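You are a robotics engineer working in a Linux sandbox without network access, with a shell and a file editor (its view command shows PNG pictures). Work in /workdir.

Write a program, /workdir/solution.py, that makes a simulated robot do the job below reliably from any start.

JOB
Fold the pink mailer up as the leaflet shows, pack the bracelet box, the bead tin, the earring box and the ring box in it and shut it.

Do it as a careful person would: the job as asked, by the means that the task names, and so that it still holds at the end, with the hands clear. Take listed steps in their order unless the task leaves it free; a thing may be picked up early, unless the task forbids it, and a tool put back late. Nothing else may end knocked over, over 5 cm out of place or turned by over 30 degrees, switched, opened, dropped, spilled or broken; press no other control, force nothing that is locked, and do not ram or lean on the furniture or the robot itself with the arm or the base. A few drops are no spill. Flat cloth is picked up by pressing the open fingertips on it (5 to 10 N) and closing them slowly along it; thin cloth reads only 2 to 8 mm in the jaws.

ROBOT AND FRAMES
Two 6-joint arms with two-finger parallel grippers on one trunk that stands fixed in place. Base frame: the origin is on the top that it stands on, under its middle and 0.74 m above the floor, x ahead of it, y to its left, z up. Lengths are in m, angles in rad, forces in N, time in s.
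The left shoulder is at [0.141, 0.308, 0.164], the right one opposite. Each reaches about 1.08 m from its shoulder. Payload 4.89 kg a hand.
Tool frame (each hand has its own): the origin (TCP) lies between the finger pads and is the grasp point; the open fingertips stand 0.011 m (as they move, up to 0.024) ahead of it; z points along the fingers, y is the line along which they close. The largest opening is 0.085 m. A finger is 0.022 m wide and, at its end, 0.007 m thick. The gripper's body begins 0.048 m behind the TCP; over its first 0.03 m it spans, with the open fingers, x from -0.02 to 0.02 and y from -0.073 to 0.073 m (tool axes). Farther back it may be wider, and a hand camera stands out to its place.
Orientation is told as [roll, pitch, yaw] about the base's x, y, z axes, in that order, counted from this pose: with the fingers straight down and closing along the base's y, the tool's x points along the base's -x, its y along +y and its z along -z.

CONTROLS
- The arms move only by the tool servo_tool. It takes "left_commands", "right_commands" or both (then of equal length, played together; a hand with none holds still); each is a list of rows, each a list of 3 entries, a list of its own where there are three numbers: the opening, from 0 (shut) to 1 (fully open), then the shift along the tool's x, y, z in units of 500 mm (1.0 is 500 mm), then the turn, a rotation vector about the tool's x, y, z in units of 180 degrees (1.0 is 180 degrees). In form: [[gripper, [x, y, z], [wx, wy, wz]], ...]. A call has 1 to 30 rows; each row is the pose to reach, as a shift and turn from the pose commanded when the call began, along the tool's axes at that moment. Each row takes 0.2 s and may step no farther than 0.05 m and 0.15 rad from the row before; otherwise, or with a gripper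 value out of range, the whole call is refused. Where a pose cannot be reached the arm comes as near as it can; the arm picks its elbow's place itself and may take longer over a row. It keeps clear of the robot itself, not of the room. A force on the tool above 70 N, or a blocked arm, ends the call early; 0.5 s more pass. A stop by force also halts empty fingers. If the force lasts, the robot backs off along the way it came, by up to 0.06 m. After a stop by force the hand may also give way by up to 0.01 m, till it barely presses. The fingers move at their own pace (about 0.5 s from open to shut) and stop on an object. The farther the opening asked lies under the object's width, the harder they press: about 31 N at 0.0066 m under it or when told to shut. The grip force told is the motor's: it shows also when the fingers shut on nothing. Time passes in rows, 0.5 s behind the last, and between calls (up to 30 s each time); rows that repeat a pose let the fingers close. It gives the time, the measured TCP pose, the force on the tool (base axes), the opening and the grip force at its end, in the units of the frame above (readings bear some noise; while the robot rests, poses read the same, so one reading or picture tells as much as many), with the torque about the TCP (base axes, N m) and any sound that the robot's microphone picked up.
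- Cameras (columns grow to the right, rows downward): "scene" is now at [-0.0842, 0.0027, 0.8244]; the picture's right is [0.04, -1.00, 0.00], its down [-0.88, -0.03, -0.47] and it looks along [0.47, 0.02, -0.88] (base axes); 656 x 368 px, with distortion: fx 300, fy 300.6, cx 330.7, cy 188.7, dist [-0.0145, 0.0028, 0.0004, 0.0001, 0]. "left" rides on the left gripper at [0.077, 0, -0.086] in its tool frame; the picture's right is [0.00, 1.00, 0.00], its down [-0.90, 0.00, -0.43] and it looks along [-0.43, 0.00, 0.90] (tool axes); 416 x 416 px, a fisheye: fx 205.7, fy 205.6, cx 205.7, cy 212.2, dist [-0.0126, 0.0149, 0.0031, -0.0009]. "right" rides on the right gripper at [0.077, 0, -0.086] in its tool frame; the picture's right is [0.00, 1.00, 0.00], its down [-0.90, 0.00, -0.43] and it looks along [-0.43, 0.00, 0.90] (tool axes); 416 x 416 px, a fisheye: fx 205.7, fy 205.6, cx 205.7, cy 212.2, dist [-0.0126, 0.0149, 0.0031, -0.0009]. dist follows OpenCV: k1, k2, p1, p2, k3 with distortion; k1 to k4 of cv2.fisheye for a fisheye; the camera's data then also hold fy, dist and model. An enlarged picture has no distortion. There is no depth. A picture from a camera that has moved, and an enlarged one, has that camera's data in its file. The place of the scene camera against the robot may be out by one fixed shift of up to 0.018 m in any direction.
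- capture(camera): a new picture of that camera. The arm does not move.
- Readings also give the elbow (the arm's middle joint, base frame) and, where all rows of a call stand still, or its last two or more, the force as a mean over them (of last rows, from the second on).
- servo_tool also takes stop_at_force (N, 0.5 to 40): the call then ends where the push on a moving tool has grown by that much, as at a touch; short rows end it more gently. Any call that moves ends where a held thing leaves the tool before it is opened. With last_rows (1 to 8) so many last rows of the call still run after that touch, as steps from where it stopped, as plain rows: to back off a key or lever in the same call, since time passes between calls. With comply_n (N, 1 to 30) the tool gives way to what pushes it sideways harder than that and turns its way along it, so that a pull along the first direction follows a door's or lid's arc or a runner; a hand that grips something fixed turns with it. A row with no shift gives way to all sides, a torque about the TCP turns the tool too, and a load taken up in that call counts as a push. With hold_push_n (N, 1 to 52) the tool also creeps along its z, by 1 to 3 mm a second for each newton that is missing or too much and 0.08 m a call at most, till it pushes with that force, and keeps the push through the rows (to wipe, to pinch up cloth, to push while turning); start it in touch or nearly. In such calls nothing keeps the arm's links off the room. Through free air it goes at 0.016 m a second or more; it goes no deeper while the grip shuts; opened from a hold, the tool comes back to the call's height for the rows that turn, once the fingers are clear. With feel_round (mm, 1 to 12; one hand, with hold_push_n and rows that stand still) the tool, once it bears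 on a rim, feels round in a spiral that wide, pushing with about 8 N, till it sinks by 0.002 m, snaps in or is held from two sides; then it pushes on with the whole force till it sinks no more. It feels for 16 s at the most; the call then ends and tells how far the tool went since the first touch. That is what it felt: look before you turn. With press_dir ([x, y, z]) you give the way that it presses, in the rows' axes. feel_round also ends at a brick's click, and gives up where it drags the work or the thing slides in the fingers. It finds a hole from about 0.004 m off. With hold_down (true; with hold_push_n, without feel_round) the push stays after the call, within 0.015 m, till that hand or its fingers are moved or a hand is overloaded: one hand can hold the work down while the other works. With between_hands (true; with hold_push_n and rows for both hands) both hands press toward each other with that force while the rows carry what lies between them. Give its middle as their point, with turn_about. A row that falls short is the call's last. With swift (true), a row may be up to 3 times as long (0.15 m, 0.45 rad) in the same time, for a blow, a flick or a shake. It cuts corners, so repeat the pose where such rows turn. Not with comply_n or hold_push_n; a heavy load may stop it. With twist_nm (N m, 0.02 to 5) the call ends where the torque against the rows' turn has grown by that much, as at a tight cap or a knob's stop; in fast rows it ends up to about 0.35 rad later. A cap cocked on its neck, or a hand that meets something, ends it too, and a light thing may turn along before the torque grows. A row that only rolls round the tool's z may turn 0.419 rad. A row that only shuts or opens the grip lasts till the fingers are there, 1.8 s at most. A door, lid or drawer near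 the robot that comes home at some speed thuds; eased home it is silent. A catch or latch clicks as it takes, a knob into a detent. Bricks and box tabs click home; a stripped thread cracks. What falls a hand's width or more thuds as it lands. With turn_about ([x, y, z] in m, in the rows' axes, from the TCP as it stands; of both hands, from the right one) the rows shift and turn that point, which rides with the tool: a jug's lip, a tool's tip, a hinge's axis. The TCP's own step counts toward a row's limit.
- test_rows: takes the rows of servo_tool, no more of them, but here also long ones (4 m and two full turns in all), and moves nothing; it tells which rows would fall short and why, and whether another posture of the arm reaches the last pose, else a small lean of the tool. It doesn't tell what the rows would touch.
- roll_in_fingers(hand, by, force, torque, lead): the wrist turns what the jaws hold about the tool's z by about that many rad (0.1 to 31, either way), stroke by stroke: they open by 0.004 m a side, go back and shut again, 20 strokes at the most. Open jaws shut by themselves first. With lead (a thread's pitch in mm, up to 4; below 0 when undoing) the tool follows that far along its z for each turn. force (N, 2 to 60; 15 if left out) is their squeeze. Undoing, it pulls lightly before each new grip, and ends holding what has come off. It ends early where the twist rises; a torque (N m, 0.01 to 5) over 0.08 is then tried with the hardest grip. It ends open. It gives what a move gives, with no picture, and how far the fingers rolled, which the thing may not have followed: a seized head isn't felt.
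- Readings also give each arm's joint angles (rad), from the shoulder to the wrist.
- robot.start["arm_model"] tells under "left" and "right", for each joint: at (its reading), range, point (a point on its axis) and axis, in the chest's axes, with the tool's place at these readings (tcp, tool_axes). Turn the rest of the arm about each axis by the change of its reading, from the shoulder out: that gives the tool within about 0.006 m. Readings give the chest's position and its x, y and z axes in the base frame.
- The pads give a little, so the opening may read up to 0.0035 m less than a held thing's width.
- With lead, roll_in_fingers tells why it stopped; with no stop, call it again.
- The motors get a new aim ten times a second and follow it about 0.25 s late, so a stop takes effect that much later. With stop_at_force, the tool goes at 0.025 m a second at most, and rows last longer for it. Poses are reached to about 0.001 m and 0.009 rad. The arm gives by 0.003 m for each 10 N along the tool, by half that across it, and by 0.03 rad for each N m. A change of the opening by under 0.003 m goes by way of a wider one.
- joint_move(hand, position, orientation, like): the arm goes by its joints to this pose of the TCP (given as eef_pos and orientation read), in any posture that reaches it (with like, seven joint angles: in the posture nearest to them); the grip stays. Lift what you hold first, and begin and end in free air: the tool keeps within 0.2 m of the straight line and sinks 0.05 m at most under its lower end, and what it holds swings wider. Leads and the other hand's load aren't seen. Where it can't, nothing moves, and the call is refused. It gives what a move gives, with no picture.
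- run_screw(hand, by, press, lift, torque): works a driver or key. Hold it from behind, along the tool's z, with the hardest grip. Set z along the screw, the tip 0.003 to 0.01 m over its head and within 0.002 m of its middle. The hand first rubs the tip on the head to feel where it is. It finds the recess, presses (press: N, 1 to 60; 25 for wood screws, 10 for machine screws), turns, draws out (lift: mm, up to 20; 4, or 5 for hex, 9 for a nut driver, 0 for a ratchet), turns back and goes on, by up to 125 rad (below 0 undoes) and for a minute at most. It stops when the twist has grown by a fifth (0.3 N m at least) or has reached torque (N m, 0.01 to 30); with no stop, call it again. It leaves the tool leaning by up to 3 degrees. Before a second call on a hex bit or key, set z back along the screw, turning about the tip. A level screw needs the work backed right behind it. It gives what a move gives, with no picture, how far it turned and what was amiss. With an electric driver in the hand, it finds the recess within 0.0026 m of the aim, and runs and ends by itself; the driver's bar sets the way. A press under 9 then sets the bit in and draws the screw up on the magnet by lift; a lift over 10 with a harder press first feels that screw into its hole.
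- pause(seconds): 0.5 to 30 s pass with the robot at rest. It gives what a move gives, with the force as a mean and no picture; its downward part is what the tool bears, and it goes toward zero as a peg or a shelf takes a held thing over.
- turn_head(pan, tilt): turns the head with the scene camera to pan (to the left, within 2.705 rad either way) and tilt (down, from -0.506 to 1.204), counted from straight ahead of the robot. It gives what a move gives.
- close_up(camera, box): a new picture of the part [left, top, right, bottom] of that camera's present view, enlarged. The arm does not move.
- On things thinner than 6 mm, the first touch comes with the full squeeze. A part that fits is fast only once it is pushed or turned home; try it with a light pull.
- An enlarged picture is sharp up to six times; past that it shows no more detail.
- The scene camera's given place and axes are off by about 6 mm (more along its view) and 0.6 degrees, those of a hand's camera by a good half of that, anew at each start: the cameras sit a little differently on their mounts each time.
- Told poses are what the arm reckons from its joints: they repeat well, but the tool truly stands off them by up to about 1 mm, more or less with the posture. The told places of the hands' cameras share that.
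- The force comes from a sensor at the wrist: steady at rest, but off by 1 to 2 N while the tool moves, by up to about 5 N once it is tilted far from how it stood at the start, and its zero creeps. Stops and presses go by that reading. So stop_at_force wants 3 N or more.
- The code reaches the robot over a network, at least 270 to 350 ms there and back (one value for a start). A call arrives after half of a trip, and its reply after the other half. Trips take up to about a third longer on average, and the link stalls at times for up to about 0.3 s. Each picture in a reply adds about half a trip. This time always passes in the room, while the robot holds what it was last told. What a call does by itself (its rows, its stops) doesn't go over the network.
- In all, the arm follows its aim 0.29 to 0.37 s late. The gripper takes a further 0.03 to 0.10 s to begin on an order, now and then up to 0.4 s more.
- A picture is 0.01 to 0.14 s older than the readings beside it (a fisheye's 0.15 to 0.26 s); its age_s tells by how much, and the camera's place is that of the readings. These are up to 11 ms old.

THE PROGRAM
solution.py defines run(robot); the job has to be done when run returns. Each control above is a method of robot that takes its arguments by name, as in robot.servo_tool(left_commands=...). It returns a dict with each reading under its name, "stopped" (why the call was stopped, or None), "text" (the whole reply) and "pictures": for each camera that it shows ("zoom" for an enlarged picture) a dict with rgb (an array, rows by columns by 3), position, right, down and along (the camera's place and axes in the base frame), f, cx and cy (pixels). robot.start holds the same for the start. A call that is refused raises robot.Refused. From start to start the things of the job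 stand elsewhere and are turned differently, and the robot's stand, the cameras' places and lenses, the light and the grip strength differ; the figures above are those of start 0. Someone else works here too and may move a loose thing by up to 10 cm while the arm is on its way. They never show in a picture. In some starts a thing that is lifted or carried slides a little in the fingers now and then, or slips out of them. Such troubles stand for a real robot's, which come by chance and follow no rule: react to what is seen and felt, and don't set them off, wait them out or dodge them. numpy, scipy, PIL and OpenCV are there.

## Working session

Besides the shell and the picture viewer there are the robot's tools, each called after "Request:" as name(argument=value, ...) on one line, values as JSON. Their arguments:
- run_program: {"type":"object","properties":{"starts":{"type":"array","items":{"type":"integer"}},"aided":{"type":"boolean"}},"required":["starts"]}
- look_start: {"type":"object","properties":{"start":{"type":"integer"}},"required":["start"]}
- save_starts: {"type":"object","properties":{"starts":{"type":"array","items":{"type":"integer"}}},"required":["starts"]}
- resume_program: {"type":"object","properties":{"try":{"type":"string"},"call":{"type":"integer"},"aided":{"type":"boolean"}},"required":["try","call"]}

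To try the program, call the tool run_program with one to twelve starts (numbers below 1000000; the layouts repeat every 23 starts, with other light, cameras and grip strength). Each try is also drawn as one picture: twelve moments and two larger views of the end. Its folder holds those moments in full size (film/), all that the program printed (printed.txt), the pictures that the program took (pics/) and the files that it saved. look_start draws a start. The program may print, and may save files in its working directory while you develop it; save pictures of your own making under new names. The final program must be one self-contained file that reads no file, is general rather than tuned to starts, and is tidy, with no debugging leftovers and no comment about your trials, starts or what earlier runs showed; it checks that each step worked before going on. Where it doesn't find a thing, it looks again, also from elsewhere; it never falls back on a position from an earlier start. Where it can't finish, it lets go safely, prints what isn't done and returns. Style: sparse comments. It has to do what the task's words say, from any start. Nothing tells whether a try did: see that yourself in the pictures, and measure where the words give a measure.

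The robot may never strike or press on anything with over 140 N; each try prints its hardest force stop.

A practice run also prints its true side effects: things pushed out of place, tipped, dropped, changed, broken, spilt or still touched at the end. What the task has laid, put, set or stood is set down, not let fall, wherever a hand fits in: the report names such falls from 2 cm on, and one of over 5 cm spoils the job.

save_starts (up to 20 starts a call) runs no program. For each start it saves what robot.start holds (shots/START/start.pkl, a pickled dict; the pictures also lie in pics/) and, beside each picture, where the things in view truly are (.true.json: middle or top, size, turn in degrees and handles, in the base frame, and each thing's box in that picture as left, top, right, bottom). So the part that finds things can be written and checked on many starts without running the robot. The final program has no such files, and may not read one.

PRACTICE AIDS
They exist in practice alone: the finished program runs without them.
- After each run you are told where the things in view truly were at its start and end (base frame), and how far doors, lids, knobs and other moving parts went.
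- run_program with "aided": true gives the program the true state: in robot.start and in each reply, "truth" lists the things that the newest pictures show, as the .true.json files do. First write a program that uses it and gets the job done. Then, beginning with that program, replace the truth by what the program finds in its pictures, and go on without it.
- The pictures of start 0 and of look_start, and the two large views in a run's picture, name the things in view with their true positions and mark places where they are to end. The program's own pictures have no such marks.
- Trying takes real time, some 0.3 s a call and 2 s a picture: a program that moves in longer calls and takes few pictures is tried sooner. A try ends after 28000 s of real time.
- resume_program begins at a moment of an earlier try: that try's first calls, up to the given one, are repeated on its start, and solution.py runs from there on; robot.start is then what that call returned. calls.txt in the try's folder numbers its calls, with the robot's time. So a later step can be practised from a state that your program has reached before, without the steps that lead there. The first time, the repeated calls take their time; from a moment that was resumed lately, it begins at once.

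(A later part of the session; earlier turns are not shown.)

```bash
cd /workdir; cat src/h_job.py; cat dev/x.py
```

```text
# The job.

SETTING_TIME = 9
TRIES = 5


class Job(Eyes):
    def __init__(self, robot):
        super().__init__(robot)
        self.task, self.busy = None, []

    def hold_down(self, hand, hold):
        pose = hold.pose.placed(self.place)
        self.move(hand, [pose.back(7)])
        self.move(hand, [pose.back(-1)], 5)
        self.call('servo_tool', hold_push_n=hold.push, hold_down=True, **{hand + '_commands': 5 * [[pose.opening / 85, [0] * 3, [0] * 3]]})
        self.aim[hand] = self.pose(hand).opened(pose.opening)
        if np.linalg.norm(self.aim[hand].tip - pose.tip) > 7:
            raise Failed('the %s hand finds nothing to hold down' % hand)

    def brace(self, hand, hold):
        wall = min(self.shape['back'], 88)
        self.move(hand, [hold.at(wall, 4).placed(self.place)], 25)
        poses = [hold.at(wall + u * (92 - wall), -1 - 3 * u * u) for u in np.linspace(0, 1, 5)]
        self.move(hand, [p.placed(self.place) for p in poses], 3)

    def grip(self, hand, pose, what, width, step):
        self.move(hand, 3 * [pose], step)
        if not -2.5 < self.pose(hand).opening - width < 3.3:
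            raise Failed('the %s hand missed the %s' % (hand, what))

    def take_wall(self, hand, grip):
        astride = grip.pose.opened(34).shifted(y=-40 * cos(self.shape['front'])).placed(self.place)
        self.move(hand, [astride.back(45), astride], 25)
        self.grip(hand, grip.pose.placed(self.place), 'front wall', CARD + 1.3, 10)

    def take_lid(self, hand, hold):
        lid = lid_angle(self.shape)
        self.move(hand, [hold.at(lid).opened(64).back(6).placed(self.place)], 25)
        self.grip(hand, hold.at(lid).placed(self.place), 'lid', CARD + 1.3, 10)
        self.move(hand, [hold.at(a).placed(self.place) for a in np.linspace(lid, HELD_LID, 6)], 10)

    def let_go(self, hand, hold):
        if isinstance(hold, (Press, Rest)):
            pose = hold.pose.placed(self.place)
            self.move(hand, [pose.back(5), hold.poses[1].placed(self.place)])
        elif isinstance(hold, Brace):
            self.move(hand, [self.aim[hand].back(8), self.aim[hand].back(60)])
        elif isinstance(hold, Clamp):
            self.move(hand, 2 * [self.aim[hand].opened(64)], 25)
            self.move(hand, [self.aim[hand].back(85)], 25)
        else:
            self.move(hand, 2 * [self.aim[hand].opened(30)], 30)
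            self.move(hand, [self.aim[hand].back(70)], 30)

    def feel_table(self, hand):
        """Presses on the flat card under the fingers. Returns how much higher the table is than the arm reckons."""
        touch = touching(*self.aim[hand].tip[:2], 0, self.aim[hand].R, self.aim[hand].opening)
        self.move(hand, 2 * [touch.shifted(z=-1)], 10)
        return self.pose(hand).tip[2] - touch.tip[2] - CARD + 0.2

    def feel_edge(self, hand, touch):
        """How far a flat flap's edge lies from where the pose touch expects it."""
        out = (touch.tip - self.aim[hand].tip) * (1, 1, 0)
        out /= np.linalg.norm(out)
        low = self.feel_table(hand) + 0.3
        for start in (4, 10):
            outside = touch.shifted(*((1.2 + start) * out))
            self.move(hand, [self.aim[hand].at(6), outside.at(6), outside.at(4), outside.at(4)], 20)
            free = self.force(hand)
            self.move(hand, 2 * [outside.at(low)])
            z = low - np.clip(self.pose(hand).tip[2] - low - 0.2, 0, 1.2)
            if z < low - 0.2:
                self.move(hand, 2 * [outside.at(z)])
            if self.pose(hand).tip[2] < low + 0.8:
                break
        for d in np.arange(start - 1, -8, -1):
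            z += 0.25 * (self.force(hand)[2] - free[2] > 1)
            self.move(hand, [touch.shifted(*((1.2 + d) * out)).at(z)])
            force = self.force(hand) - free
            push = force @ out - max(force[2], 0)
            if push > np.interp(d, (1, 3), (1.6, 2.6)):
                return (d + push / 4) * out + z * Z
        raise Failed('felt no edge')

    def follow(self, hand, strokes, repeats=2, clicks=0):
        """Plays the strokes. Returns how many clicks were heard."""
        offset = np.zeros(3)
        for i, stroke in enumerate(strokes):
            if stroke.kind == 'edge':
                offset = self.feel_edge(hand, stroke.poses[0])
            elif stroke.kind == 'table':
                offset = (self.feel_table(hand) + 0.1) * Z
                self.move(hand, [self.aim[hand].shifted(z=7), stroke.poses[0].shifted(z=6)], 20)
            clicks += self.move(hand, [p.shifted(*offset) for p in stroke.poses], stroke.step).count('click')
            if stroke.kind == 'set':
                self.call('pause', seconds=SETTING_TIME)
            elif stroke.kind == 'locked' and clicks < 2 and repeats:
                self.move(hand, [self.aim[hand].at(45)], 15)
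                return self.follow(hand, strokes[i - 3:], repeats - 1, clicks)
        return clicks

    def perform(self, task, hand, way, hold):
        helper, self.task = OTHER[hand], task
        held, above = (p.placed(self.place) for p in hold.poses)
        first = way.poses[0].placed(self.place)
        self.reach(helper, above, [held])
        if not self.travel(hand, first, self.obstacles()):
            self.reach(hand, first)
            if not self.travel(helper, above, self.obstacles()):
                raise Failed('no free way for both arms')
        if not self.confirm(HANDS):
            raise Moved('the mailer has moved')
        self.busy = HANDS
        if isinstance(hold, (Press, Rest)):
            self.hold_down(helper, hold)
        elif isinstance(hold, Brace):
            self.brace(helper, hold)
        elif isinstance(hold, Clamp):
            self.take_lid(helper, hold)
        else:
            self.take_wall(helper, hold)
        if self.follow(hand, way.placed(self.place).strokes) and task.crease not in CREASES:
            self.shape.update(task.after)
        self.let_go(helper, hold)
        self.busy = []

    def carry(self, hand, grip, path):
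        """Slides the mailer along the path by its front wall."""
        along = [grip.pose.placed(place) for place in path]
        self.reach(hand, along[0].opened(34).back(70), along, path)
        if not self.confirm([hand]):
            raise Moved('the mailer has moved')
        self.busy = [hand]
        self.take_wall(hand, grip)
        self.move(hand, [p.shifted(z=3) for p in [self.aim[hand]] + along[1:]] + along[-1:], 30, 6)
        self.place = path[-1]
        self.let_go(hand, grip)
        self.busy = []
        self.locate()

    def shove(self, hand, way, goal):
        """Pushes the flat mailer sideways."""
        self.reach(hand, way.poses[0].placed(self.place), way.placed(self.place).poses)
        if not self.confirm([hand]):
            raise Moved('the mailer has moved')
        self.busy = [hand]
        self.follow(hand, way.placed(self.place).strokes)
        self.place, self.busy = goal, []
        self.locate()

    def set_down(self, hand, thing, pose, spare):
        """Lowers the held thing till it bears and lets it go. False if that is too far above the pose."""
        self.move(hand, [pose.at(LIFTED), pose.at(85)], 25)
        for force in (4, 10):
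            self.move(hand, [pose.shifted(z=-3)], 5, stop_at_force=force)
            if self.aim[hand].tip[2] < pose.tip[2] + spare:
                self.move(hand, 3 * [self.aim[hand].opened(thing.size[0] + 8)], 20)
                self.load = None
                self.move(hand, [self.aim[hand].back(16), self.aim[hand].back(30).at(LIFTED)], 25)
                return True
        self.move(hand, [pose.at(LIFTED)], 25)
        return False

    def pack(self, thing, hand, pick, pitch):
        put, seen = thing.put(pitch), thing.at
        self.reach(hand, pick.at(LIFTED), [pick, put.placed(self.place), put.placed(self.place).at(LIFTED)])
        if not self.spot(thing, self.view(hand), seen[None]):
            raise Failed('the %s is no longer to be seen' % thing.name)
        if np.abs(thing.at - seen)[:2].max() > 15 or not thing.round and abs(wrap(thing.at[2] - seen[2], thing.symmetry)) > 20:
            raise Failed('the %s has moved' % thing.name)
        pick = max(thing.picks(pitch), key=lambda p: np.sum(p.R * pick.R))
        self.busy = [hand]
        self.move(hand, [pick.at(70), pick.shifted(z=thing.size[2])])
        self.move(hand, [pick], 10, stop_at_force=8)
        thing.at = None
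        self.planner.update()
        if self.aim[hand].tip[2] > pick.tip[2] + 4:
            raise Failed('the fingers do not get round the ' + thing.name)
        pick = pick.opened(put.opening)
        self.grip(hand, pick, thing.name, thing.size[0] - 1.5, 20)
        self.load = hand, thing, pick
        self.move(hand, [pick.at(LIFTED)], 25)
        self.busy = []
        self.reach(hand, put.placed(self.place).at(LIFTED))
        if self.pose(hand).opening < thing.size[0] - 5:
            self.load = None
            raise Failed('the %s slipped from the fingers' % thing.name)
        if not self.confirm([hand]):
            raise Moved('the mailer has moved')
        thing.packed = self.set_down(hand, thing, put.placed(self.place), 58 - thing.spot[2] - thing.size[2])
        if not thing.packed:
            raise Failed('the %s does not go in' % thing.name)

    def leave_in_box(self, thing):
        """A thing that has slipped into the box stays where no fingers fit round it. The others go beside and on it."""
        x, y, _ = to_local([*thing.at[:2], 0], self.place)
        if x * thing.spot[0] < 0 and not any(other.packed for other in self.things):
            for other in self.things:
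                other.spot[0], other.tilt = -other.spot[0], -other.tilt
        thing.spot[:2], thing.at, thing.packed = (x, y), None, True
        self.planner.update()

    def back_off(self):
        """Frees the hands from whatever they were at. A held thing goes back where it came from."""
        if self.load:
            hand, thing, pick = self.load
            self.reach(hand, pick.at(LIFTED))
            self.set_down(hand, thing, pick, 60)
        for hand in self.busy:
            self.aim[hand] = self.pose(hand)
            if self.reply[hand + '_grasp_force'] > 5 and self.aim[hand].opening > 0.5:
                self.move(hand, 2 * [self.aim[hand].opened(min(self.aim[hand].opening + 20, 85))], 20)
            self.move(hand, [self.aim[hand].back(np.clip(100 - self.aim[hand].tip[2], 20, 80))], 15)
        self.busy = []

    def make_room(self, steps):
        """Moves the mailer. Where no shove gives room, the front wall is raised half way to serve as a handle."""
        self.planner.handicap.clear()
        if self.shape.get('front', 0) < 45:
            handle = front_task(self.shape, HANDLE_OVER)
            whole, half = (self.planner.shove(task, self.shape, self.place) for task in (steps[0][0], handle))
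            direct = whole[0] > min(0, half[0] - 6)
            if shove := (whole if direct else half)[1]:
                self.shove(*shove)
            if direct:
                return
            self.attempt(*self.choose([handle]))
            self.locate(handle)
            self.task = None
        if self.shape.get('front', 0) >= 45:
            for leg in self.planner.new_place(open_steps(self.shape, self.things), self.shape, self.place) or ():
                self.carry(*leg)

    def choose(self, step):
        """The first task of the step that has room where the mailer lies, else the one with most: (room, task, choice)."""
        options = []
        for task in step:
            room, choice = self.planner.rate(task, self.shape, self.place[None])
            options.append((room[0], task, choice[0]))
            if room[0] >= 2:
                break
        return max(options, key=lambda option: option[0])

    def attempt(self, room, task, choice):
        if room < -15:
            raise Failed('no room for the ' + task.name)
        self.planner.tried(task, choice)
        if isinstance(task, Packing):
            self.pack(task.thing, *choice)
        else:
            self.perform(task, *choice)

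    def advance(self, steps):
        """Has one go at the next task."""
        self.find_things()
        room, task, choice = self.choose(steps[0])
        if isinstance(task, Packing) and self.in_box(task.thing.at) and room < -8:
            return self.leave_in_box(task.thing)
        for enough in (2, -3):
            if room < enough:
                self.make_room(steps)
                steps = open_steps(self.shape, self.things)
                room, task, choice = self.choose(steps[0])
        self.attempt(room, task, choice)

    def begin(self):
        self.call('turn_head', pan=0, tilt=1.2)
        self.play({hand: in_steps([self.aim[hand], self.aim[hand].at(380)], 40) for hand in HANDS})
        self.survey([{}])
        self.calibrate()

    def persist(self, action, *arguments):
        for left in (2, 1, 0):
            try:
                return action(*arguments)
            except (Failed, self.robot.Refused) as trouble:
                if not left:
                    raise
                print('Once more:', trouble)

    def work(self):
        self.persist(self.begin)
        tries = collections.Counter()
        while steps := open_steps(self.shape, self.things):
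            name, self.task = ', '.join(task.name for task in steps[0]), None
            tries[name] += 1
            if tries[name] > TRIES:
                raise Failed('the %s would not go' % name)
            try:
                self.advance(steps)
            except (Failed, self.robot.Refused) as trouble:
                print('Trying again:', trouble)
                self.persist(self.back_off)
                if isinstance(trouble, Moved):
                    self.task = None
                    self.persist(self.survey, [self.shape])
            self.persist(self.locate, self.task)


def run(robot):
    job = Job(robot)
    try:
        job.work()
        print('The mailer is folded, packed and shut.')
    except (Failed, robot.Refused) as trouble:
        print('Stopped: %s. Not done: %s.' % (trouble, ', '.join(t.name for step in open_steps(job.shape, job.things) for t in step)))
    with contextlib.suppress(Failed, robot.Refused):
        job.back_off()
        job.park_both()

# ---- practice harness
import time, pickle, sys, traceback, os, copy
LOG=open('log.txt','w')
def log(*a): print(*a,file=LOG,flush=True)
np.set_printoptions(precision=1,suppress=True,linewidth=200)
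RESUME=None
GUARD=False
NAMES={'front wall':'front','back wall':'back','lid':'lid','tuck flap':'tuck'}
for _n,_s in (('right',1),('left',-1)):
    for _a,_b in (('front ear','front ear'),('back ear','back ear'),('lid wing','wing'),('outer wall','outer'),('wall top','top'),('inner wall','inner')): NAMES[_n+' '+_a]=(_b,_s)
def short(n): return n[0] if isinstance(n,str) else 'rl'[n[1]<0]+''.join(w[0] for w in n[0].split())
def shown(shape): return ' '.join('%s=%.0f'%(short(n),v) for n,v in shape.items())
def record(kind,**data):
    with open('records.pkl','ab') as f: pickle.dump((kind,data),f)
_print=print
def print(*a,**k):
    if 'file' in k: _print(*a,**k)
    else: _print(*a); _print('PRINT',*a,file=LOG,flush=True)
FITS=[]
_Fit=Fit
class Fit(_Fit):
    def __init__(s,views,name,*a):
        _Fit.__init__(s,views,name,*a)
        if name=='mailer': FITS[:]=FITS[-3:]+[s]
class Bot(Job):
    hook=None
    def __init__(s,robot):
        s.n=0; s.T={}; s.angles={}; s.said={}; s.seen={}; s.t0=time.time(); s.c0=time.process_time(); s.texts=[]; s.moved=HANDS; s.last={}; s.age={}; s.touched=0
        Job.__init__(s,robot); s.note(robot.start)
        if RESUME:
            st=pickle.loads(RESUME)
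            for k in KEPT: setattr(s,k,st[k])
            s.aim={h:Pose(*v) for h,v in st['aim'].items()}
            for t,(at,packed) in zip(s.things,st['things']): t.at,t.packed=at,packed
            s.planner=Planner(st['clutter'].astype(float),s.table,s.things); s.note(robot.start)
    @property
    def mounts(s): return {n:c.mount for n,c in s.cameras.items()}
    @mounts.setter
    def mounts(s,m):
        for n,c in s.cameras.items(): c.mount=m[n]
    @property
    def gains(s): return {n:c.gain for n,c in s.cameras.items()}
    @gains.setter
    def gains(s,m):
        for n,c in s.cameras.items(): c.gain=m[n]
    def keep(s):
        st={k:copy.deepcopy(getattr(s,k)) for k in KEPT}
        record('state',**st,aim={h:(p.tip,p.R,p.opening) for h,p in s.aim.items()},things=[(t.at,t.packed) for t in s.things],clutter=s.planner.clutter.astype(np.float16))
    def call(s,c,**kw):
        try: r=Job.call(s,c,**kw)
        except s.robot.Refused as e: log('REFUSED',c,e); s.n+=1; raise
        s.n+=1; s.note(r); s.texts.append(r['text'] if c not in('capture','close_up') else ''); return r
    def note(s,r):
        s.seen={t['name']:t for t in r.get('truth',[])}; s.T.update(s.seen)
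        for n,t in s.seen.items():
            if 'now' in t and n[12:] in NAMES: s.angles[NAMES[n[12:]]]=t['now']; s.age[NAMES[n[12:]]]=s.n
            if 'centre' in t and not n.startswith('pink mailer '):
                c=np.array(t['centre'])*1e3
                if n in s.last and np.linalg.norm(c-s.last[n])>8 and n!='pink mailer': log('    TRUTH moved',n,s.last[n],'->',c,t.get('yaw'),t.get('tilt'))
                if n not in s.last or np.linalg.norm(c-s.last[n])>8: s.last[n]=c
    def true(s,name='pink mailer'): m=s.T[name]; return np.array([m['centre'][0]*1000,m['centre'][1]*1000,m['yaw']])
    def off(s):
        if 'pink mailer' not in s.T or s.place is None: return np.zeros(4)
        return np.append(to_local(np.array(s.T['pink mailer']['centre'])*1000,s.place),wrap(s.true()[2]-s.place[2]))
    def stamp(s): return '%d t%.0f/%.0f/%.0f'%(s.n,s.reply['clock'],time.time()-s.t0,time.process_time()-s.c0)
    def play(s,paths,**kw):
        f=sys._getframe(1)
        while f.f_code.co_name in('move','play'): f=f.f_back
        s.moved=list(paths)
        try: return Job.play(s,paths,**kw)
        finally:
            s.show(f.f_code.co_name)
            if f.f_code.co_name!='travel': s.touched=s.n
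    @property
    def fresh(s): return {n:v for n,v in s.angles.items() if s.age.get(n,-1)>=s.touched}
    def show(s,tag=''):
        place=s.place if s.place is not None else np.zeros(3); off=''
        if 'pink mailer' in s.T: off='[%.0f %.0f %.0f %.0f]%s'%(*s.off(),s.T['pink mailer'].get('tilt') or '')
        ch={n:v for n,v in s.angles.items() if abs(v-s.said.get(n,0))>1.5}; s.said.update(ch)
        odd=[l for l in dict.fromkeys('\n'.join(s.texts).split('\n')) if l and not l.startswith(('clock','left_','right_','chest','head','left joints','right joints','stops so'))]; s.texts=[]
        log(' ',s.stamp(),tag,off,shown(ch),
            '|',*['%s%s F%s w%.0f'%(h[0],np.round(s.pose(h).seen_from(place).tip,1),np.round(s.force(h)@rz(place[2]),1),s.pose(h).opening) for h in s.moved])
        for l in odd: log('    >',l[:190])
        if s.hook: s.hook(tag)
    def view(s,camera,around=None):
        v=Job.view(s,camera,around); v.n=s.n
        record('view',n=s.n,camera=camera,zoom=around is not None,picture={k:x for k,x in v.picture.items() if k!='rgb'},mounts=s.mounts,gains=s.gains,
               aim={h:(p.tip,p.R,p.opening) for h,p in s.aim.items()},truth=copy.deepcopy(s.T),seen=list(s.seen),angles=dict(s.angles),clock=s.reply['clock'],
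               screens=s.screens(),clutter=None if s.planner is None else s.planner.points.astype(np.float16),by=sys._getframe(1).f_code.co_name,place=s.place,shape=dict(s.shape))
        return v
    def map_table(s):
        try: Job.map_table(s)
        except Failed as e:
            log('VISION BAD map',e)
            if not GUARD or not s.T: raise
        bad=False
        for name,key,sym in (('order tray','tray',180),('mailer leaflet','leaflet',360)):
            got=getattr(s,key)
            if name not in s.T: log('  map',key,got); continue
            d=np.full(3,999.) if got is None else got-s.true(name); d[2]=wrap(d[2],sym); log('  map',key,got,'error',d)
            if np.abs(d*(1,1,3)).max()>25:
                log('VISION BAD',key)
                if GUARD: setattr(s,key,s.true(name)); bad=True
        if bad: s.planner=Planner(np.vstack([to_base(TRAY_POINTS,s.tray),to_base(BOARD,s.leaflet),find_heaps(s.scene,s.table)]),s.table,s.things)
    def judged(s,tag,prior,task=None):
        f=FITS and max(FITS[-(3 if task and task.after and tag=='locate' else 1):],key=lambda f:f.merit)
        wrong={n:s.shape.get(n,0)-v for n,v in s.fresh.items() if abs(s.shape.get(n,0)-v)>5}
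        log(tag.upper(),s.stamp(),'place',s.place,'error',s.off()[[0,1,3]],'views',[(v.camera.name[0],v.n) for v in s.views],
            *(('met',f.met.round(),'missed',f.missed.round(),'doubt',f.doubt[:3]) if f else ()),'| wrong',shown(wrong),'| true',shown({n:v for n,v in s.fresh.items() if abs(v)>3}))
        record('fit',tag=tag,n=s.n,views=[v.n for v in s.views],prior=prior,task=task and (task.name,task.after),place=s.place,shape=dict(s.shape),truth=copy.deepcopy(s.T),angles=dict(s.angles),fresh=s.fresh)
    def calibrate(s):
        prior=(s.place,dict(s.shape))
        try: Job.calibrate(s)
        finally: s.judged('calibrate',prior); log('  mounts',s.mounts)
    def confirm(s,hands):
        prior=(s.place,dict(s.shape)); ok=Job.confirm(s,hands); s.judged('confirm',prior)
        if not ok: log('  confirm: NO')
        if GUARD and s.T:
            if not ok and np.abs(s.off()[[0,1,3]]).max()<6: log('VISION BAD confirm'); ok=True
            if ok: s.guard()
        return ok
    def guard(s,task=None):
        if np.abs(s.off()[[0,1,3]]*(1,1,1.5)).max()>3.5: log('VISION BAD place'); s.place=s.true()
        for n,v in s.fresh.items():
            if abs(s.shape.get(n,0)-v)>15 and not locked(s.shape,side_of(n)): log('VISION BAD angle',n); s.shape[n]=v
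    def locate(s,task=None):
        prior=(s.place,dict(s.shape))
        try: Job.locate(s,task)
        except Failed as e:
            log('VISION BAD locate',e)
            if not (GUARD and s.T): raise
        finally: s.judged('locate',prior,task)
        if GUARD and s.T: s.guard(task)
        s.keep()
    def spot(s,thing,view,near):
        ok=Job.spot(s,thing,view,near)
        if thing.name in s.T:
            d=np.full(4,999.) if not ok else thing.at-true_thing(s.T,thing); d[2]=0 if thing.round else wrap(d[2],thing.symmetry); log('  spot',view.camera.name,view.n,thing.name,thing.at,'error',d)
            if np.abs(d).max()>6:
                log('VISION BAD thing')
                if GUARD: thing.at=true_thing(s.T,thing); s.planner.update(); ok=True
        else: log('  spot',view.camera.name,view.n,thing.name,thing.at)
        return ok
    def choose(s,step):
        room,t,c=r=Job.choose(s,step)
        log('CHOOSE',s.stamp(),t.name,'room %.0f'%room,c and ((c[0],c[2]) if isinstance(t,Packing) else (c[0],t.ways.index(c[1]),t.holds.index(c[2]),type(c[2]).__name__)))
        return r
    def carry(s,hand,grip,path):
        log('CARRY',s.stamp(),hand,GRIPS.index(grip),len(path),path[0],'->',path[-1],'gaps post/pedestal',s.fine(path)); return Job.carry(s,hand,grip,path)
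    def fine(s,path):
        P=np.vstack([np.linspace(a,b,8) for a,b in zip(path,path[1:])]); c=surface({**s.shape,'front':90}); c=np.vstack([dense(o,5) for o in outlines({**s.shape,'front':90}).values()]); c=spread(c[(c[:,2]>6)&(c[:,2]<62)],P)
        return np.array([np.hypot(c[...,0],c[...,1]).min()-56,np.hypot(np.maximum(np.abs(c[...,0]-60)-35,0),np.abs(c[...,1])-408).min()-80])
    def shove(s,hand,way,goal):
        log('SHOVE',s.stamp(),hand,s.place,'->',goal); return Job.shove(s,hand,way,goal)
    def begin(s):
        if RESUME: s.scene=s.view('scene'); s.views=[]; s.locate()
        else: Job.begin(s); s.keep()
    def do(s,h,poses,step=40,**kw): return s.move(h,[p.placed(s.place) for p in poses],step,**kw)
    def here(s,h): return s.aim[h].seen_from(s.place)
KEPT=('n','T','angles','shape','place','mounts','gains','table','tray','leaflet')
def script(b):
    b.work(); print('The mailer is folded, packed and shut.')
def run(robot,hook=None):
    b=Bot(robot); b.hook=hook
    try: script(b)
    except (Failed,robot.Refused) as e: print('FAILED',e)
    except Exception: print(traceback.format_exc())
    log('END',b.stamp())
    with contextlib.suppress(Failed,robot.Refused):
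        if b.planner: b.back_off(); b.park_both()
```

```bash
cd /workdir; cat src/f_vision.py
```

```text
# Seeing. Shapes are found by their colour, then their outlines are fitted to that colour's edges.

HUES = {'bracelet box': (108, 48, 0.1), 'bead tin': (46, 22, 0.33), 'earring box': (216, 40, 0.18), 'ring box': (358, 30, 0.29)}
MAT_COLOUR = np.float32([0.88, 1, 0.95])
ROUND_THE_STAND = level(grid(np.arange(-40, 340, 8), np.arange(-450, 450, 8)), 0)


class Camera:
    """What is learnt about a camera. mount: a shift and a turn in its own axes that correct its told place."""

    def __init__(self, name, doubt):
        self.name, self.doubt, self.mount, self.gain = name, doubt, np.zeros(6), None


def remembered(method):
    def recall(self, name):
        if (method, name) not in self.remembered:
            self.remembered[method, name] = method(self, name)
        return self.remembered[method, name]

    return recall


class View:
    """A picture, with the robot's balls and the points of the clutter that may show in it."""

    def __init__(self, camera, picture, robot, radii, clutter):
        self.camera, self.picture = camera, picture
        self.origin = 1000 * np.array(picture['position'])
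        self.axes = np.array([picture[axis] for axis in ('right', 'down', 'along')])
        rgb = cv2.GaussianBlur(np.float32(picture['rgb']), (0, 0), 0.8) + 1
        self.size = np.array(rgb.shape[1::-1])
        self.hidden = self.discs(robot, radii) | (cv2.erode(rgb.max(2), np.ones((5, 5))) < 14)
        self.cluttered = self.discs(clutter, np.full(len(clutter), 11))
        self.rgb = self.balanced(rgb)
        self.hue, self.saturation, self.value = cv2.split(cv2.cvtColor(self.rgb, cv2.COLOR_RGB2HSV))
        self.mat = self.tinted(140, 45, 0.05) & (self.saturation < 0.33)
        self.wood = self.tinted(32, 20, 0.22)
        self.remembered = {}

    def balanced(self, rgb):
        """Takes out the camera's colour cast, which is learnt from the green mat in its first picture."""
        if self.camera.gain is None:
            pixels = self.project(ROUND_THE_STAND)
            u, v = np.rint(pixels[self.at(~self.hidden & (rgb.max(2) < 250), pixels)]).astype(int).T
            if len(u) < 200:
                return rgb
            tints = rgb[v, u] / rgb[v, u, 1:2]
            self.camera.gain = MAT_COLOUR / np.median(tints[np.abs(tints[:, 0] - np.percentile(tints[:, 0], 25)) < 0.05], 0)
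        return rgb * (1 + (self.camera.gain - 1) * np.clip((256 - rgb) / 30, 0, 1))

    def project(self, points, mount=None):
        mount = self.camera.mount if mount is None else mount
        seen = ((points - self.origin) @ self.axes.T - mount[:3]) @ cv2.Rodrigues(np.radians(mount[3:]))[0]
        off, k = np.hypot(seen[..., 0], seen[..., 1]) + 1e-9, self.picture.get('dist', (0, 0))
        if self.picture.get('model') == 'fisheye':
            t = np.arctan2(off, seen[..., 2])
            t *= np.polyval([*k[::-1], 1], np.minimum(t * t, 2))
        else:
            t = off / np.maximum(seen[..., 2], 0.1 * off)
            t *= np.polyval([k[1], k[0], 1], np.minimum(t * t, 2))
        focal = self.picture['f'], self.picture.get('fy', self.picture['f'])
        return seen[..., :2] * (t / off)[..., None] * focal + (self.picture['cx'], self.picture['cy'])

    def pixels_per_mm(self, points):
        return self.picture['f'] / np.linalg.norm(points - self.origin, axis=-1)

    def at(self, image, pixels):
        """The image's values at these pixels, and zero outside it."""
        u, v = np.moveaxis(np.clip(pixels + 1.5, 0, self.size + 1).astype(int), -1, 0)
        return np.pad(image, 1)[v, u]

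    def discs(self, points, radii):
        mask = np.zeros(self.size[::-1], np.uint8)
        share = radii / np.linalg.norm(points - self.origin, axis=1)
        along = (points - self.origin) @ self.axes[2] * share / radii
        if self.picture.get('model') != 'fisheye':
            share = share / np.maximum(along, 0.6) ** 1.5
        ahead = (along > 0.1) & (share < 0.7)
        for centre, size in zip(self.project(points[ahead]), 1.15 * self.picture['f'] * share[ahead]):
            cv2.circle(mask, centre.astype(int), int(size) + 2, 1, -1)
        return mask > 0

    def cover(self, outlines):
        mask = np.zeros(self.size[::-1], np.uint8)
        for outline in outlines:
            cv2.fillPoly(mask, [np.int32(16 * outline)], 1, shift=4)
        return mask > 0

    def tinted(self, hue, width, saturation):
        return (np.abs(wrap(self.hue - hue)) < width) & (self.saturation > saturation)

    @remembered
    def colour(self, name):
        """A score that is high on the thing, the pixels that are surely on it and those that are surely not."""
        red, green, blue = np.moveaxis(self.rgb, -1, 0)
        if name == 'mailer':
            score = (red + blue - 2 * green) / (green + 60)
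            plain = (score < 0.03) & (green < 0.9 * self.value.max()) & ~self.hidden
            pink = (score > 0.09) & self.tinted(340, 30, 0.07)
            glaring = (score > -0.015) & (self.value > 0.82 * self.value.max()) & ~self.wood & ~self.cluttered & self.cluttered.any()
            return np.minimum(score, 0.3), (pink | glaring) & ~self.hidden, (self.mat | (self.wood | plain & ~glaring) & ~self.cluttered) & ~self.hidden
        if name == 'tray':
            return (red - green) / (green + 60), self.wood, self.mat
        if name == 'leaflet':
            return (red - green) / (green + 60) + self.value / 600, ~self.mat & ~self.hidden, self.mat
        hue, width, least = HUES[name]
        score = self.saturation * np.clip(1.5 - 1.5 * np.abs(wrap(self.hue - hue)) / width, 0, 1) / least
        return 0.2 * np.minimum(score, 2), (score > 1) & ~self.hidden, (score < 0.8) & ~(self.hidden & (self.value < 90))

    @remembered
    def edges(self, name):
        """Points on the colour's rim and their outward normals."""
        score, inside, outside = self.colour(name)
        slope = [np.int16(cv2.Sobel(1000 * score, cv2.CV_32F, *order)) for order in ((1, 0), (0, 1))]
        v, u = np.nonzero(cv2.Canny(*slope, 100, 160, L2gradient=True))
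        points, normals = np.column_stack([u, v]), -np.column_stack([s[v, u] for s in slope]).astype(float)
        normals /= np.linalg.norm(normals, axis=1, keepdims=True)
        keep = self.at(inside, points - 2.5 * normals) & self.at(outside, points + 2.5 * normals)
        return points[keep], normals[keep]

    def silhouette(self, outlines):
        """Which points of the projected outlines lie on their common rim, and the outward normals there."""
        mask, points = self.cover(outlines), np.vstack(outlines)
        normals = np.vstack([np.roll(o, -1, 0) - np.roll(o, 1, 0) for o in outlines])[:, ::-1] * (1, -1)
        normals /= np.linalg.norm(normals, axis=1, keepdims=True) + 1e-9
        side = self.at(mask, points - 2 * normals) * 1. - self.at(mask, points + 2 * normals)
        rim = np.flatnonzero(side * self.at(np.ones_like(mask), points + 3 * side[:, None] * normals))
        return rim, normals[rim] * side[rim, None]


class Fit:
    """Moves a model, which gives outlines for its parameters, until its rim lies on the colour's edges.
    doubt: how far each parameter may be out. met: for each view, the length of the edges that the model explains.
    missed: that of the others nearby, and a length for what it covers that is not of its colour."""

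    def __init__(self, views, name, model, start, doubt, reach, mount=lambda x, view: None):
        start, doubt = np.array(start, float), np.array(doubt, float)
        self.x, self.doubt, free = start.copy(), doubt.copy(), np.flatnonzero(doubt)
        cuts = np.cumsum([len(outline) for outline in model(start)])[:-1]
        for scale in [*np.geomspace(reach, 1.5, 9), 1.5, 1.5]:
            trials = self.x + np.vstack([0 * start, 0.1 * np.eye(len(start))[free]])
            points = [np.vstack(model(x)) for x in trials]
            firmness = np.diag(doubt[free] ** -2)
            pull = firmness @ (start - self.x)[free]
            self.met, astray, covered = np.zeros((3, len(views)))
            for i, view in enumerate(views):
                pixels = np.array([view.project(p, mount(x, view)) for p, x in zip(points, trials)])
                outlines, zoom = np.split(pixels[0], cuts), view.pixels_per_mm(points[0])
                (rim, normals), (edges, edge_normals) = view.silhouette(outlines), view.edges(name)
                if scale == 1.5:
                    inner = cv2.erode(np.uint8(view.cover(outlines)), np.ones((7, 7))) > 0
                    covered[i] = (inner & view.colour(name)[2]).sum() / zoom.mean() ** 2 / 10
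                if not len(rim) or not len(edges):
                    astray[i] = len(edges) / zoom.mean()
                    continue
                lever = (4 + 1.5 * scale) * zoom.mean()
                tree = cKDTree(np.column_stack([pixels[0, rim], lever * normals]))
                apart, k = tree.query(np.column_stack([edges, lever * edge_normals]))
                zoom, normals, pixels = zoom[rim[k]], normals[k], pixels[:, rim[k]]
                miss = ((edges - pixels[0]) * normals).sum(1) / zoom
                slope = ((pixels[1:] - pixels[0]) * normals).sum(-1) / zoom / 0.1
                blur = np.hypot(scale, 1 / zoom)
                gap = np.hypot(miss, np.maximum(apart / zoom - 4, 0)) / blur
                weight = 1 / (1 + gap ** 2) ** 2 / (30 * zoom) / (0.5 * blur) ** 2
                firmness = firmness + slope * weight @ slope.T
                pull = pull + slope * weight @ miss
                self.met[i] = np.sum((gap < 2) / zoom)
                astray[i] = np.sum((gap >= 2) * (apart < 50 * zoom) / zoom)
            self.x[free] += np.linalg.solve(firmness + np.eye(len(free)) / (4 * scale) ** 2, pull)
        self.doubt[free] = np.sqrt(np.diag(np.linalg.inv(firmness)))
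        self.missed, self.merit = astray + covered, np.sum(2 * self.met - covered)
        self.agrees = self.met.sum() > 150 and np.all(self.missed < 0.6 * self.met + 120)


def likely_places(parts, places, count):
    """Some unlike places where points best lie on their images, with the mean there. parts: (view, image, points)."""
    total = np.zeros(len(places))
    for k in range(8):
        for view, image, points in parts:
            batches = np.array_split(places, len(places) // 4000 + 1)
            total += np.concatenate([view.at(image, view.project(spread(points[k::8], b))).mean(1) for b in batches]) / 8 / len(parts)
        keep = np.argsort(-total)[:max(len(total) // 3, 400)]
        places, total = places[keep], total[keep]
    found = []
    for place, mean in zip(places, total):
        if len(found) < count and all(np.hypot(*(place - p)[:2]) > 45 or abs(wrap(place[2] - p[2])) > 25 for p, _ in found):
            found.append((place, mean))
    return found


def places_in(low, high, step, yaws):
    return grid(np.arange(low[0], high[0], step), np.arange(low[1], high[1], step), yaws)


def prism(outline, height):
    foot, top = level(outline, 0), level(outline, height)
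    return [dense(face) for face in [foot, top] + [(foot[i - 1], foot[i], top[i], top[i - 1]) for i in range(len(foot))]]


def rigid(outlines):
    """A model with the parameters x, y, yaw and z."""
    return lambda x: [to_base(outline, x) + x[3] * Z for outline in outlines]


CREASES = list(PANELS)[1:]
PANEL_RIMS = {name: dense(panel[1]) for name, panel in PANELS.items()}


def mailer_model(x):
    """The parameters are the place and the angles of the creases."""
    frames = panel_frames(dict(zip(CREASES, x[3:])))
    return [to_base(points @ frames[name][0][:, :2].T + frames[name][1], x) for name, points in PANEL_RIMS.items()]


def side_of(name):
    """The side whose lock holds this crease, or 0."""
    return 0 if isinstance(name, str) or name[0] == 'wing' else name[1]


def looseness(shape, worked=()):
    """How far each crease may stand from its angle in the shape."""
    def loose(name):
        if locked(shape, side_of(name)):
            return 0
        if name in ('front', 'back') and (locked(shape, 1) or locked(shape, -1)):
            return 1.5 if locked(shape, 1) and locked(shape, -1) else 4
        if name in worked:
            return 20
        return 7 if shape.get(name, 0) or PANELS[name][0] != 'base' and loose(PANELS[name][0]) else 0

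    return [loose(name) for name in CREASES]


def fit_mailer(views, place, shape, reach, worked=()):
    fit = Fit(views, 'mailer', mailer_model, [*place, *[shape.get(name, 0) for name in CREASES]],
              [20, 20, 8, *looseness(shape, worked)], reach)
    fit.place, fit.shape = fit.x[:3], {name: a for name, a in {**shape, **dict(zip(CREASES, fit.x[3:]))}.items() if abs(a) > 3}
    return fit


def search_mailer(view, shape, places):
    _, inside, outside = view.colour('mailer')
    found = likely_places([(view, 0.5 + 0.5 * inside - 2. * outside, surface(shape)[::3])], places, 12)
    return max((fit_mailer([view], place, shape, 15) for place, _ in found), key=lambda fit: fit.merit)


def inside(points, sides):
    return (points[..., :2] @ sides[:, :2].T - sides[:, 2]).min(-1)


FLOOR = level(grid(np.arange(-500, 800, 10), np.arange(-850, 850, 10)), 0).reshape(130, 170, 3)


def patches(view, mask, least):
    """The points of the table's plane that lie in patches of the mask at least that many cells across."""
    return cv2.morphologyEx(np.uint8(view.at(mask, view.project(FLOOR))), cv2.MORPH_OPEN, np.ones((least, least))) > 0


def find_table(view):
    """The sides of the table, as rows of (nx, ny, offset) with n inward."""
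    _, labels, stats, _ = cv2.connectedComponentsWithStats(np.uint8(patches(view, view.mat, 3)))
    if stats[1:, -1].sum() < 1000:
        raise Failed('the table is not in view')
    large = 1 + np.flatnonzero(stats[1:, -1] > 0.1 * stats[1:, -1].max())
    corners = cv2.boxPoints(cv2.minAreaRect(np.float32(FLOOR[np.isin(labels, large)][:, :2])))
    return ConvexHull(corners).equations * (-1, -1, 1) - (0, 0, 14)


def find_on_mat(view, name, outlines, marks, table, earlier):
    """The place of something that stands out from the mat. marks: pairs of an image and the points that belong on it."""
    places = places_in(FLOOR[0, 0], FLOOR[-1, -1], 20, np.arange(0, 360, 10))
    found = likely_places([(view, *mark) for mark in marks], places[inside(places, table) > 30], 8)
    starts = [place for place, _ in found] + ([] if earlier is None else [earlier])
    for _ in range(2):
        fits = [Fit([view], name, rigid(outlines), [*place, 0], [30, 30, 10, 0], 20) for place in starts]
        best = max(fits, key=lambda fit: fit.merit + 2 * fit.met.sum())
        starts = [(*to_base((0, y, 0), best.x)[:2], best.x[2]) for y in (0, -45, 45, -90, 90)]
    return best.x[:3] if best.met.sum() > 200 else earlier


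TRAY_OUTLINE = rectangle(-65, 65, -160, 160)
TRAY = prism(TRAY_OUTLINE, 12)
TRAY_POINTS = np.vstack([level(filled(TRAY_OUTLINE, 10), z) for z in (0, 10)])
BOARD = grid(np.linspace(-150, 150, 31), np.linspace(0, 1, 31)) @ [[1, 0, 0], [0, 152, 265]] - (0, 97, 0)
LEAFLET = [dense(BOARD[[0, 30, -1, -31]]), dense(level(rectangle(-150, 150, -97, 96), 0))]


def find_tray(view, table, earlier):
    strips = cv2.morphologyEx(np.uint8(view.wood), cv2.MORPH_TOPHAT, np.ones((9, 9)))
    marks = [(2 * cv2.GaussianBlur(np.float32(cv2.dilate(strips, np.ones((5, 5)))), (0, 0), 2), dense(level(rectangle(-61, 61, -156, 156), 12), 12)),
             (view.mat - 0.5 * ~view.hidden, dense(level(rectangle(-95, 95, -190, 190), 0), 16)),
             (0.5 - view.mat - view.wood - 0.5 * view.hidden, level(filled(rectangle(-45, 45, -140, 140), 20), 6))]
    return find_on_mat(view, 'tray', TRAY, marks, table, earlier)


def find_leaflet(view, table, mailer, earlier):
    free = ~view.hidden & ~view.cover([view.project(outline) for outline in mailer])
    drawings = cv2.dilate(np.uint8(view.colour('mailer')[1] & free), np.ones((9, 9))) > 0
    paper = free & ~view.mat & ~view.wood & (view.value > 110)
    marks = [(0.5 * paper + drawings * paper - 2. * view.mat, BOARD[BOARD[:, 2] < 200][::5]),
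             (view.mat * 1. - paper, np.vstack([line((-150, -115, 0), (150, -115, 0), 10), BOARD[:12] - 25 * X, BOARD[-31:-19] + 25 * X]))]
    return find_on_mat(view, 'leaflet', LEAFLET, marks, table, earlier)


def find_heaps(view, table):
    """Points on strongly coloured things that are larger than those to pack."""
    points = FLOOR[patches(view, (view.saturation > 0.42) & ~view.tinted(10, 45, 0) & ~view.hidden, 7)]
    points = points[inside(points, table) > 0]
    return np.vstack([points + z * Z for z in (30, 100)])


def find_thing(view, thing, places, ground):
    """Where the thing lies in the view, or None."""
    colour = view.colour(thing.name)[1] * 1.
    top = dense(0.86 * thing.outline, 4) if thing.round else filled(0.85 * thing.outline, 8)
    marks = [(view, colour, level(top, thing.size[2] + 3)), (view, -colour, level(dense(thing.outline * 1.6, 7), thing.size[2] / 2))]
    yaws = [0] if thing.round else np.arange(0, thing.symmetry, 15)
    (place, mean), = likely_places(marks, np.vstack([level(places, yaw) for yaw in yaws]), 1)
    if mean < 0.2:
        return None
    model = rigid(prism(thing.outline, thing.size[2]))
    return Fit([view], thing.name, model, [*place, ground(place)], [8, 8, 0 if thing.round else 15, 1], 6).x
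```

```bash
cd /workdir; grep -n "stopped in row 9" -B32 -A8 runs/042_start29/log.txt | cut -c1-260 | head -70; echo ......; grep -n "CONFIRM\|LOCATE\|confirm: NO\|PRINT" runs/042_start29/log.txt | tail -14 | cut -c1-330
```

```text
86-CARRY 94 t216/808/40 right 2 9 [ 82.  221.3 292.5] -> [ 96.  175.3 232.5] gaps post/pedestal [9.8 8.8]
87-  96 t238/835/40 travel [-0 1 1 -0]  | l[ -64.8 -249.   360. ] F[ 0.3  0.9 -0.3] w51
88-  97 t241/838/40 travel [-0 1 1 -0]  | r[-38.4 -56.   98.9] F[ 0.  -0.2 -0.5] w34
89-CONFIRM 98 t241/845/41 place [ 82.2 221.1 292.5] error [-0.5  1.1 -0.5] views [('s', 92), ('l', 93), ('r', 94), ('r', 98)] met [ 687.  747. 1016.  945.] missed [ 0.  4.  5. 23.] doubt [0.2 0.3 0.1] | wrong  | true f=88 lfe=-10 rfe=-10
90-  99 t243/847/41 take_wall [-0 1 1 -0]  | r[-29.2 -57.8  28.7] F[ 0.4 -0.8  0.8] w34
91-  100 t246/851/41 grip [-0 1 1 1] f=90 | r[-29.6 -56.1  29.1] F[ 0.2 -0.7  0.2] w2
92-  101 t250/863/41 carry [47 -4 1 -59]  | r[-15.6  -7.2  29.4] F[-0.6 -0.8  1. ] w2
93-  102 t252/868/41 let_go [-0 1 1 1] f=88 | r[-29.5 -55.8  28.6] F[ 0.2 -0.2 -0.1] w30
94-  103 t253/870/41 let_go [-0 1 1 1]  | r[-38.7 -55.5  98.8] F[ 0.9  0.  -0.1] w30
95-LOCATE 105 t253/887/41 place [ 95.6 175.2 232.9] error [-0.7  1.2  0.1] views [('s', 104), ('r', 105)] met [881. 907.] missed [ 0. 33.] doubt [0.4 0.4 0.1] | wrong  | true f=88 lfe=-10 rfe=-10
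96-CHOOSE 105 t253/887/41 back wall room 15 ('right', 8, 8, 'Press')
97-  106 t259/894/41 travel [-1 1 1 0]  | r[ 51.5 565.4 359. ] F[ 0.2 -0.2  0.1] w30
98-  107 t262/897/41 travel [-1 1 1 0]  | l[ 54.6 -33.   94.2] F[ 0.1 -0.  -0.2] w0
99-  109 t269/909/41 travel [-1 1 1 0]  | r[-25.3 283.2  60.3] F[ 0.1 -0.   0.6] w51
100-CONFIRM 111 t269/923/42 place [ 96.2 175.9 232.7] error [0.2 1.2 0.3] views [('s', 104), ('r', 105), ('l', 110), ('r', 111)] met [882. 914. 812. 213.] missed [ 0. 29.  6.  0.] doubt [0.3 0.3 0.1] | wrong  | true f=88 lfe=-10 rfe=-10
101-  112 t272/926/42 hold_down [0 1 1 0]  | l[ 35.7 -14.8  10.4] F[ 0.3  0.8 -0.6] w0
102-  113 t273/928/42 hold_down [-0 2 1 0]  | l[ 35.2 -13.3   3.8] F[-0.5 -1.1  3.5] w0
103-  115 t277/934/42 follow [-0 2 1 0]  | r[-25.8 283.2   5.3] F[0.5 0.3 0.2] w51
104-  116 t278/937/42 feel_table [-0 2 1 0]  | r[-25.9 283.4   1.5] F[ 2.2 -0.3  5.4] w52
105-  117 t280/942/42 feel_edge [-0 2 1 0]  | r[-26.3 300.9   4.2] F[ 0.7 -0.9  0.7] w51
106-  118 t281/945/42 feel_edge [-0 2 1 0]  | r[-26.4 301.1   0.4] F[ 0.8 -0.9  0. ] w51
107-  119 t282/947/42 feel_edge [-0 2 1 0]  | r[-25.6 300.2   0.5] F[ 0.1 -0.5 -0.3] w51
108-  120 t284/951/42 feel_edge [-0 2 1 0]  | r[-25.9 298.8   0.5] F[ 0.7 -0.6 -0.2] w51
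109-  121 t285/953/42 feel_edge [-0 2 1 0]  | r[-25.8 298.9   0.6] F[ 1.  -0.6 -0.3] w51
110-  122 t286/956/42 feel_edge [-0 2 1 0]  | r[-26.  298.1   0.7] F[ 0.8  1.9 -0.3] w51
111-  123 t290/964/42 follow [-0 2 1 0] t=4 l=8 b=6 | r[-25.1 287.7  36.3] F[ 0.6  2.  -1.3] w52
112-  124 t293/972/42 follow [-0 2 1 0] l=14 b=36 | r[-25.  219.9 149.1] F[ 0.4  1.3 -1.9] w51
113-  125 t295/977/42 follow [-0 2 1 0] b=63 | r[-25.8 132.4 197.7] F[-0.5  1.5 -1.3] w51
114-  126 t297/982/42 follow [-0 2 1 0] l=10 b=86 | r[-25.4  56.  200.4] F[ 0.6  1.2 -0.6] w51
115-  127 t300/990/42 follow [-1 3 1 0] l=0 b=106 | r[-25.5  54.4  41.7] F[-0.1  1.7  1.3] w52
116-  128 t301/996/42 follow [-1 3 1 0] l=-20 b=119 | r[-26.   43.9  37.1] F[1.8 7.3 0.8] w52
117-  129 t304/1004/42 follow [-1 -1 1 1] l=-62 rbe=-12 b=143 lbe=-12 | r[-26.8  17.9  30.5] F[-0.9  1.6  2.6] w52
118:    > stopped in row 9 (left hand): the force on the tool passed its limit at 70 N (the readings are from after the stop); the commanded pose is now the measured one
119:PRINT Trying again: a move was stopped in row 9 (left hand): the force on the tool passed its limit at 70 N (the readings are from after the stop); the commanded pose is now the measured one
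120-  130 t306/1009/42 back_off [-1 -1 1 1] t=-1 l=-50 rbe=-7 lbe=-7 | l[ 51.8 -28.7  79.5] F[-1.   0.1 -1.1] w0
121-  131 t308/1014/42 back_off [1 -27 1 -4] l=-24 rbe=-1 b=97 lbe=-1 | r[-26.2  56.9  87.4] F[ 0.3  1.1 -1.4] w51
122-  135 t315/1057/43 travel [1 -27 1 -4]  | l[-438.7 -261.1  360.2] F[-0.6 -0.1 -0.7] w0
123-  137 t324/1073/43 travel [1 -26 1 -4]  | r[646.8 567.3 360.7] F[0.4 0.7 0.7] w51
124-  map tray [ 245.8 -248.   264.6] error [-4.2  4.   0.6]
125-  map leaflet [480.  164.1 272.2] error [3.  1.1 0.2]
126-LOCATE 139 t324/1104/51 place [ 74.1 190.7 228.9] error [-0.9  0.5  0.1] views [('s', 139)] met [1575.] missed [39.] doubt [0.3 0.4 0.1] | wrong b=-27 | true l=-24 b=97 f=87 rfe=-10
127-CHOOSE 139 t324/1104/52 right back ear room -20 None
......
220:LOCATE 249 t594/2023/73 place [212.8 150.  119.2] error [-0.6 -1.  -0.2] views [('s', 249)] met [1708.] missed [1.] doubt [0.3 0.3 0.1] | wrong rfe=6 | true l=-27 rbe=85 b=63 lbe=87 f=88 lfe=88 rfe=88
224:CONFIRM 255 t612/2061/74 place [212.8 150.  119.2] error [-0.6 -1.  -0.2] views [('s', 249), ('l', 254), ('r', 255)] met [1708.  676.  150.] missed [  1.  25. 222.] doubt [0.2 0.2 0.1] | wrong rfe=6 | true l=-27 rbe=85 b=63 lbe=87 f=88 lfe=88 rfe=88
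225:  confirm: NO
226:PRINT Trying again: the mailer has moved
231:LOCATE 262 t626/2118/78 place [212.7 150.1 119.2] error [-0.7 -1.1 -0.2] views [('s', 262)] met [1704.] missed [1.] doubt [0.3 0.3 0.1] | wrong rfe=6 | true l=-27 rbe=85 b=63 lbe=87 f=88 lfe=88 rfe=88
235:CONFIRM 268 t644/2158/78 place [212.7 150.1 119.2] error [-0.7 -1.1 -0.2] views [('s', 262), ('l', 267), ('r', 268)] met [1705.  700.  139.] missed [  0.  20. 234.] doubt [0.2 0.2 0.1] | wrong rfe=6 | true l=-27 rbe=85 b=63 lbe=87 f=88 lfe=88 rfe=88
236:  confirm: NO
237:PRINT Trying again: the mailer has moved
242:LOCATE 275 t658/2205/82 place [212.9 150.2 119.2] error [-0.7 -0.8 -0.2] views [('s', 275)] met [1697.] missed [1.] doubt [0.2 0.3 0.1] | wrong rfe=6 | true l=-27 rbe=85 b=63 lbe=87 f=88 lfe=88 rfe=88
246:CONFIRM 281 t676/2247/82 place [212.9 150.2 119.2] error [-0.7 -0.8 -0.2] views [('s', 275), ('l', 280), ('r', 281)] met [1697.  676.  141.] missed [  1.  29. 208.] doubt [0.2 0.2 0.1] | wrong rfe=6 | true l=-27 rbe=85 b=63 lbe=87 f=88 lfe=88 rfe=88
247:  confirm: NO
248:PRINT Trying again: the mailer has moved
253:LOCATE 288 t691/2301/86 place [212.7 150.1 119.2] error [-0.7 -1.1 -0.2] views [('s', 288)] met [1701.] missed [0.] doubt [0.3 0.3 0.1] | wrong rfe=6 | true l=-27 rbe=85 b=63 lbe=87 f=88 lfe=88 rfe=88
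254:PRINT FAILED the left outer wall, right outer wall would not go
```

```bash
cd /workdir; cat dev/shf.py | head -40; dev/py dev/shf.py 042_start29:255 042_start29:254; grep -h "70 N" runs/04[012]_start*/log.txt | grep -v PRINT | wc -l; grep -c "70 N" runs/04[012]_start*/log.txt | grep -v ":0"
```

```text
"""dev/py dev/shf.py start:n ... draws the view with the fitted model"""
from vt import *
ims=[]
for a in sys.argv[1:]:
    name,n=a.split(':'); n=int(n); R=Run(name if '_' in name else '039_start'+name); f=[f for f in R.fits if n in f['views']][0]; v=R.view(n)
    place=true_place(f['truth']); shape={**f['shape'],**f['fresh']}
    o=mailer_model([*place,*[shape.get(c,0) for c in CREASES]]); im=draw(v,'mailer',o,k=416/max(v.size)*1.2)
    cov=v.cover([v.project(p) for p in o])&v.colour('mailer')[2]; cov=cv2.resize(np.uint8(cov),im.shape[1::-1],interpolation=0)>0; im[cov]=im[cov]//2+np.uint8([127,0,0])
    cv2.putText(im,a,(5,18),0,.6,(255,255,0),2); ims.append(im)
montage(ims,4,'/tmp/m.png')
2
runs/041_start40/log.txt:2
runs/042_start29/log.txt:2
```

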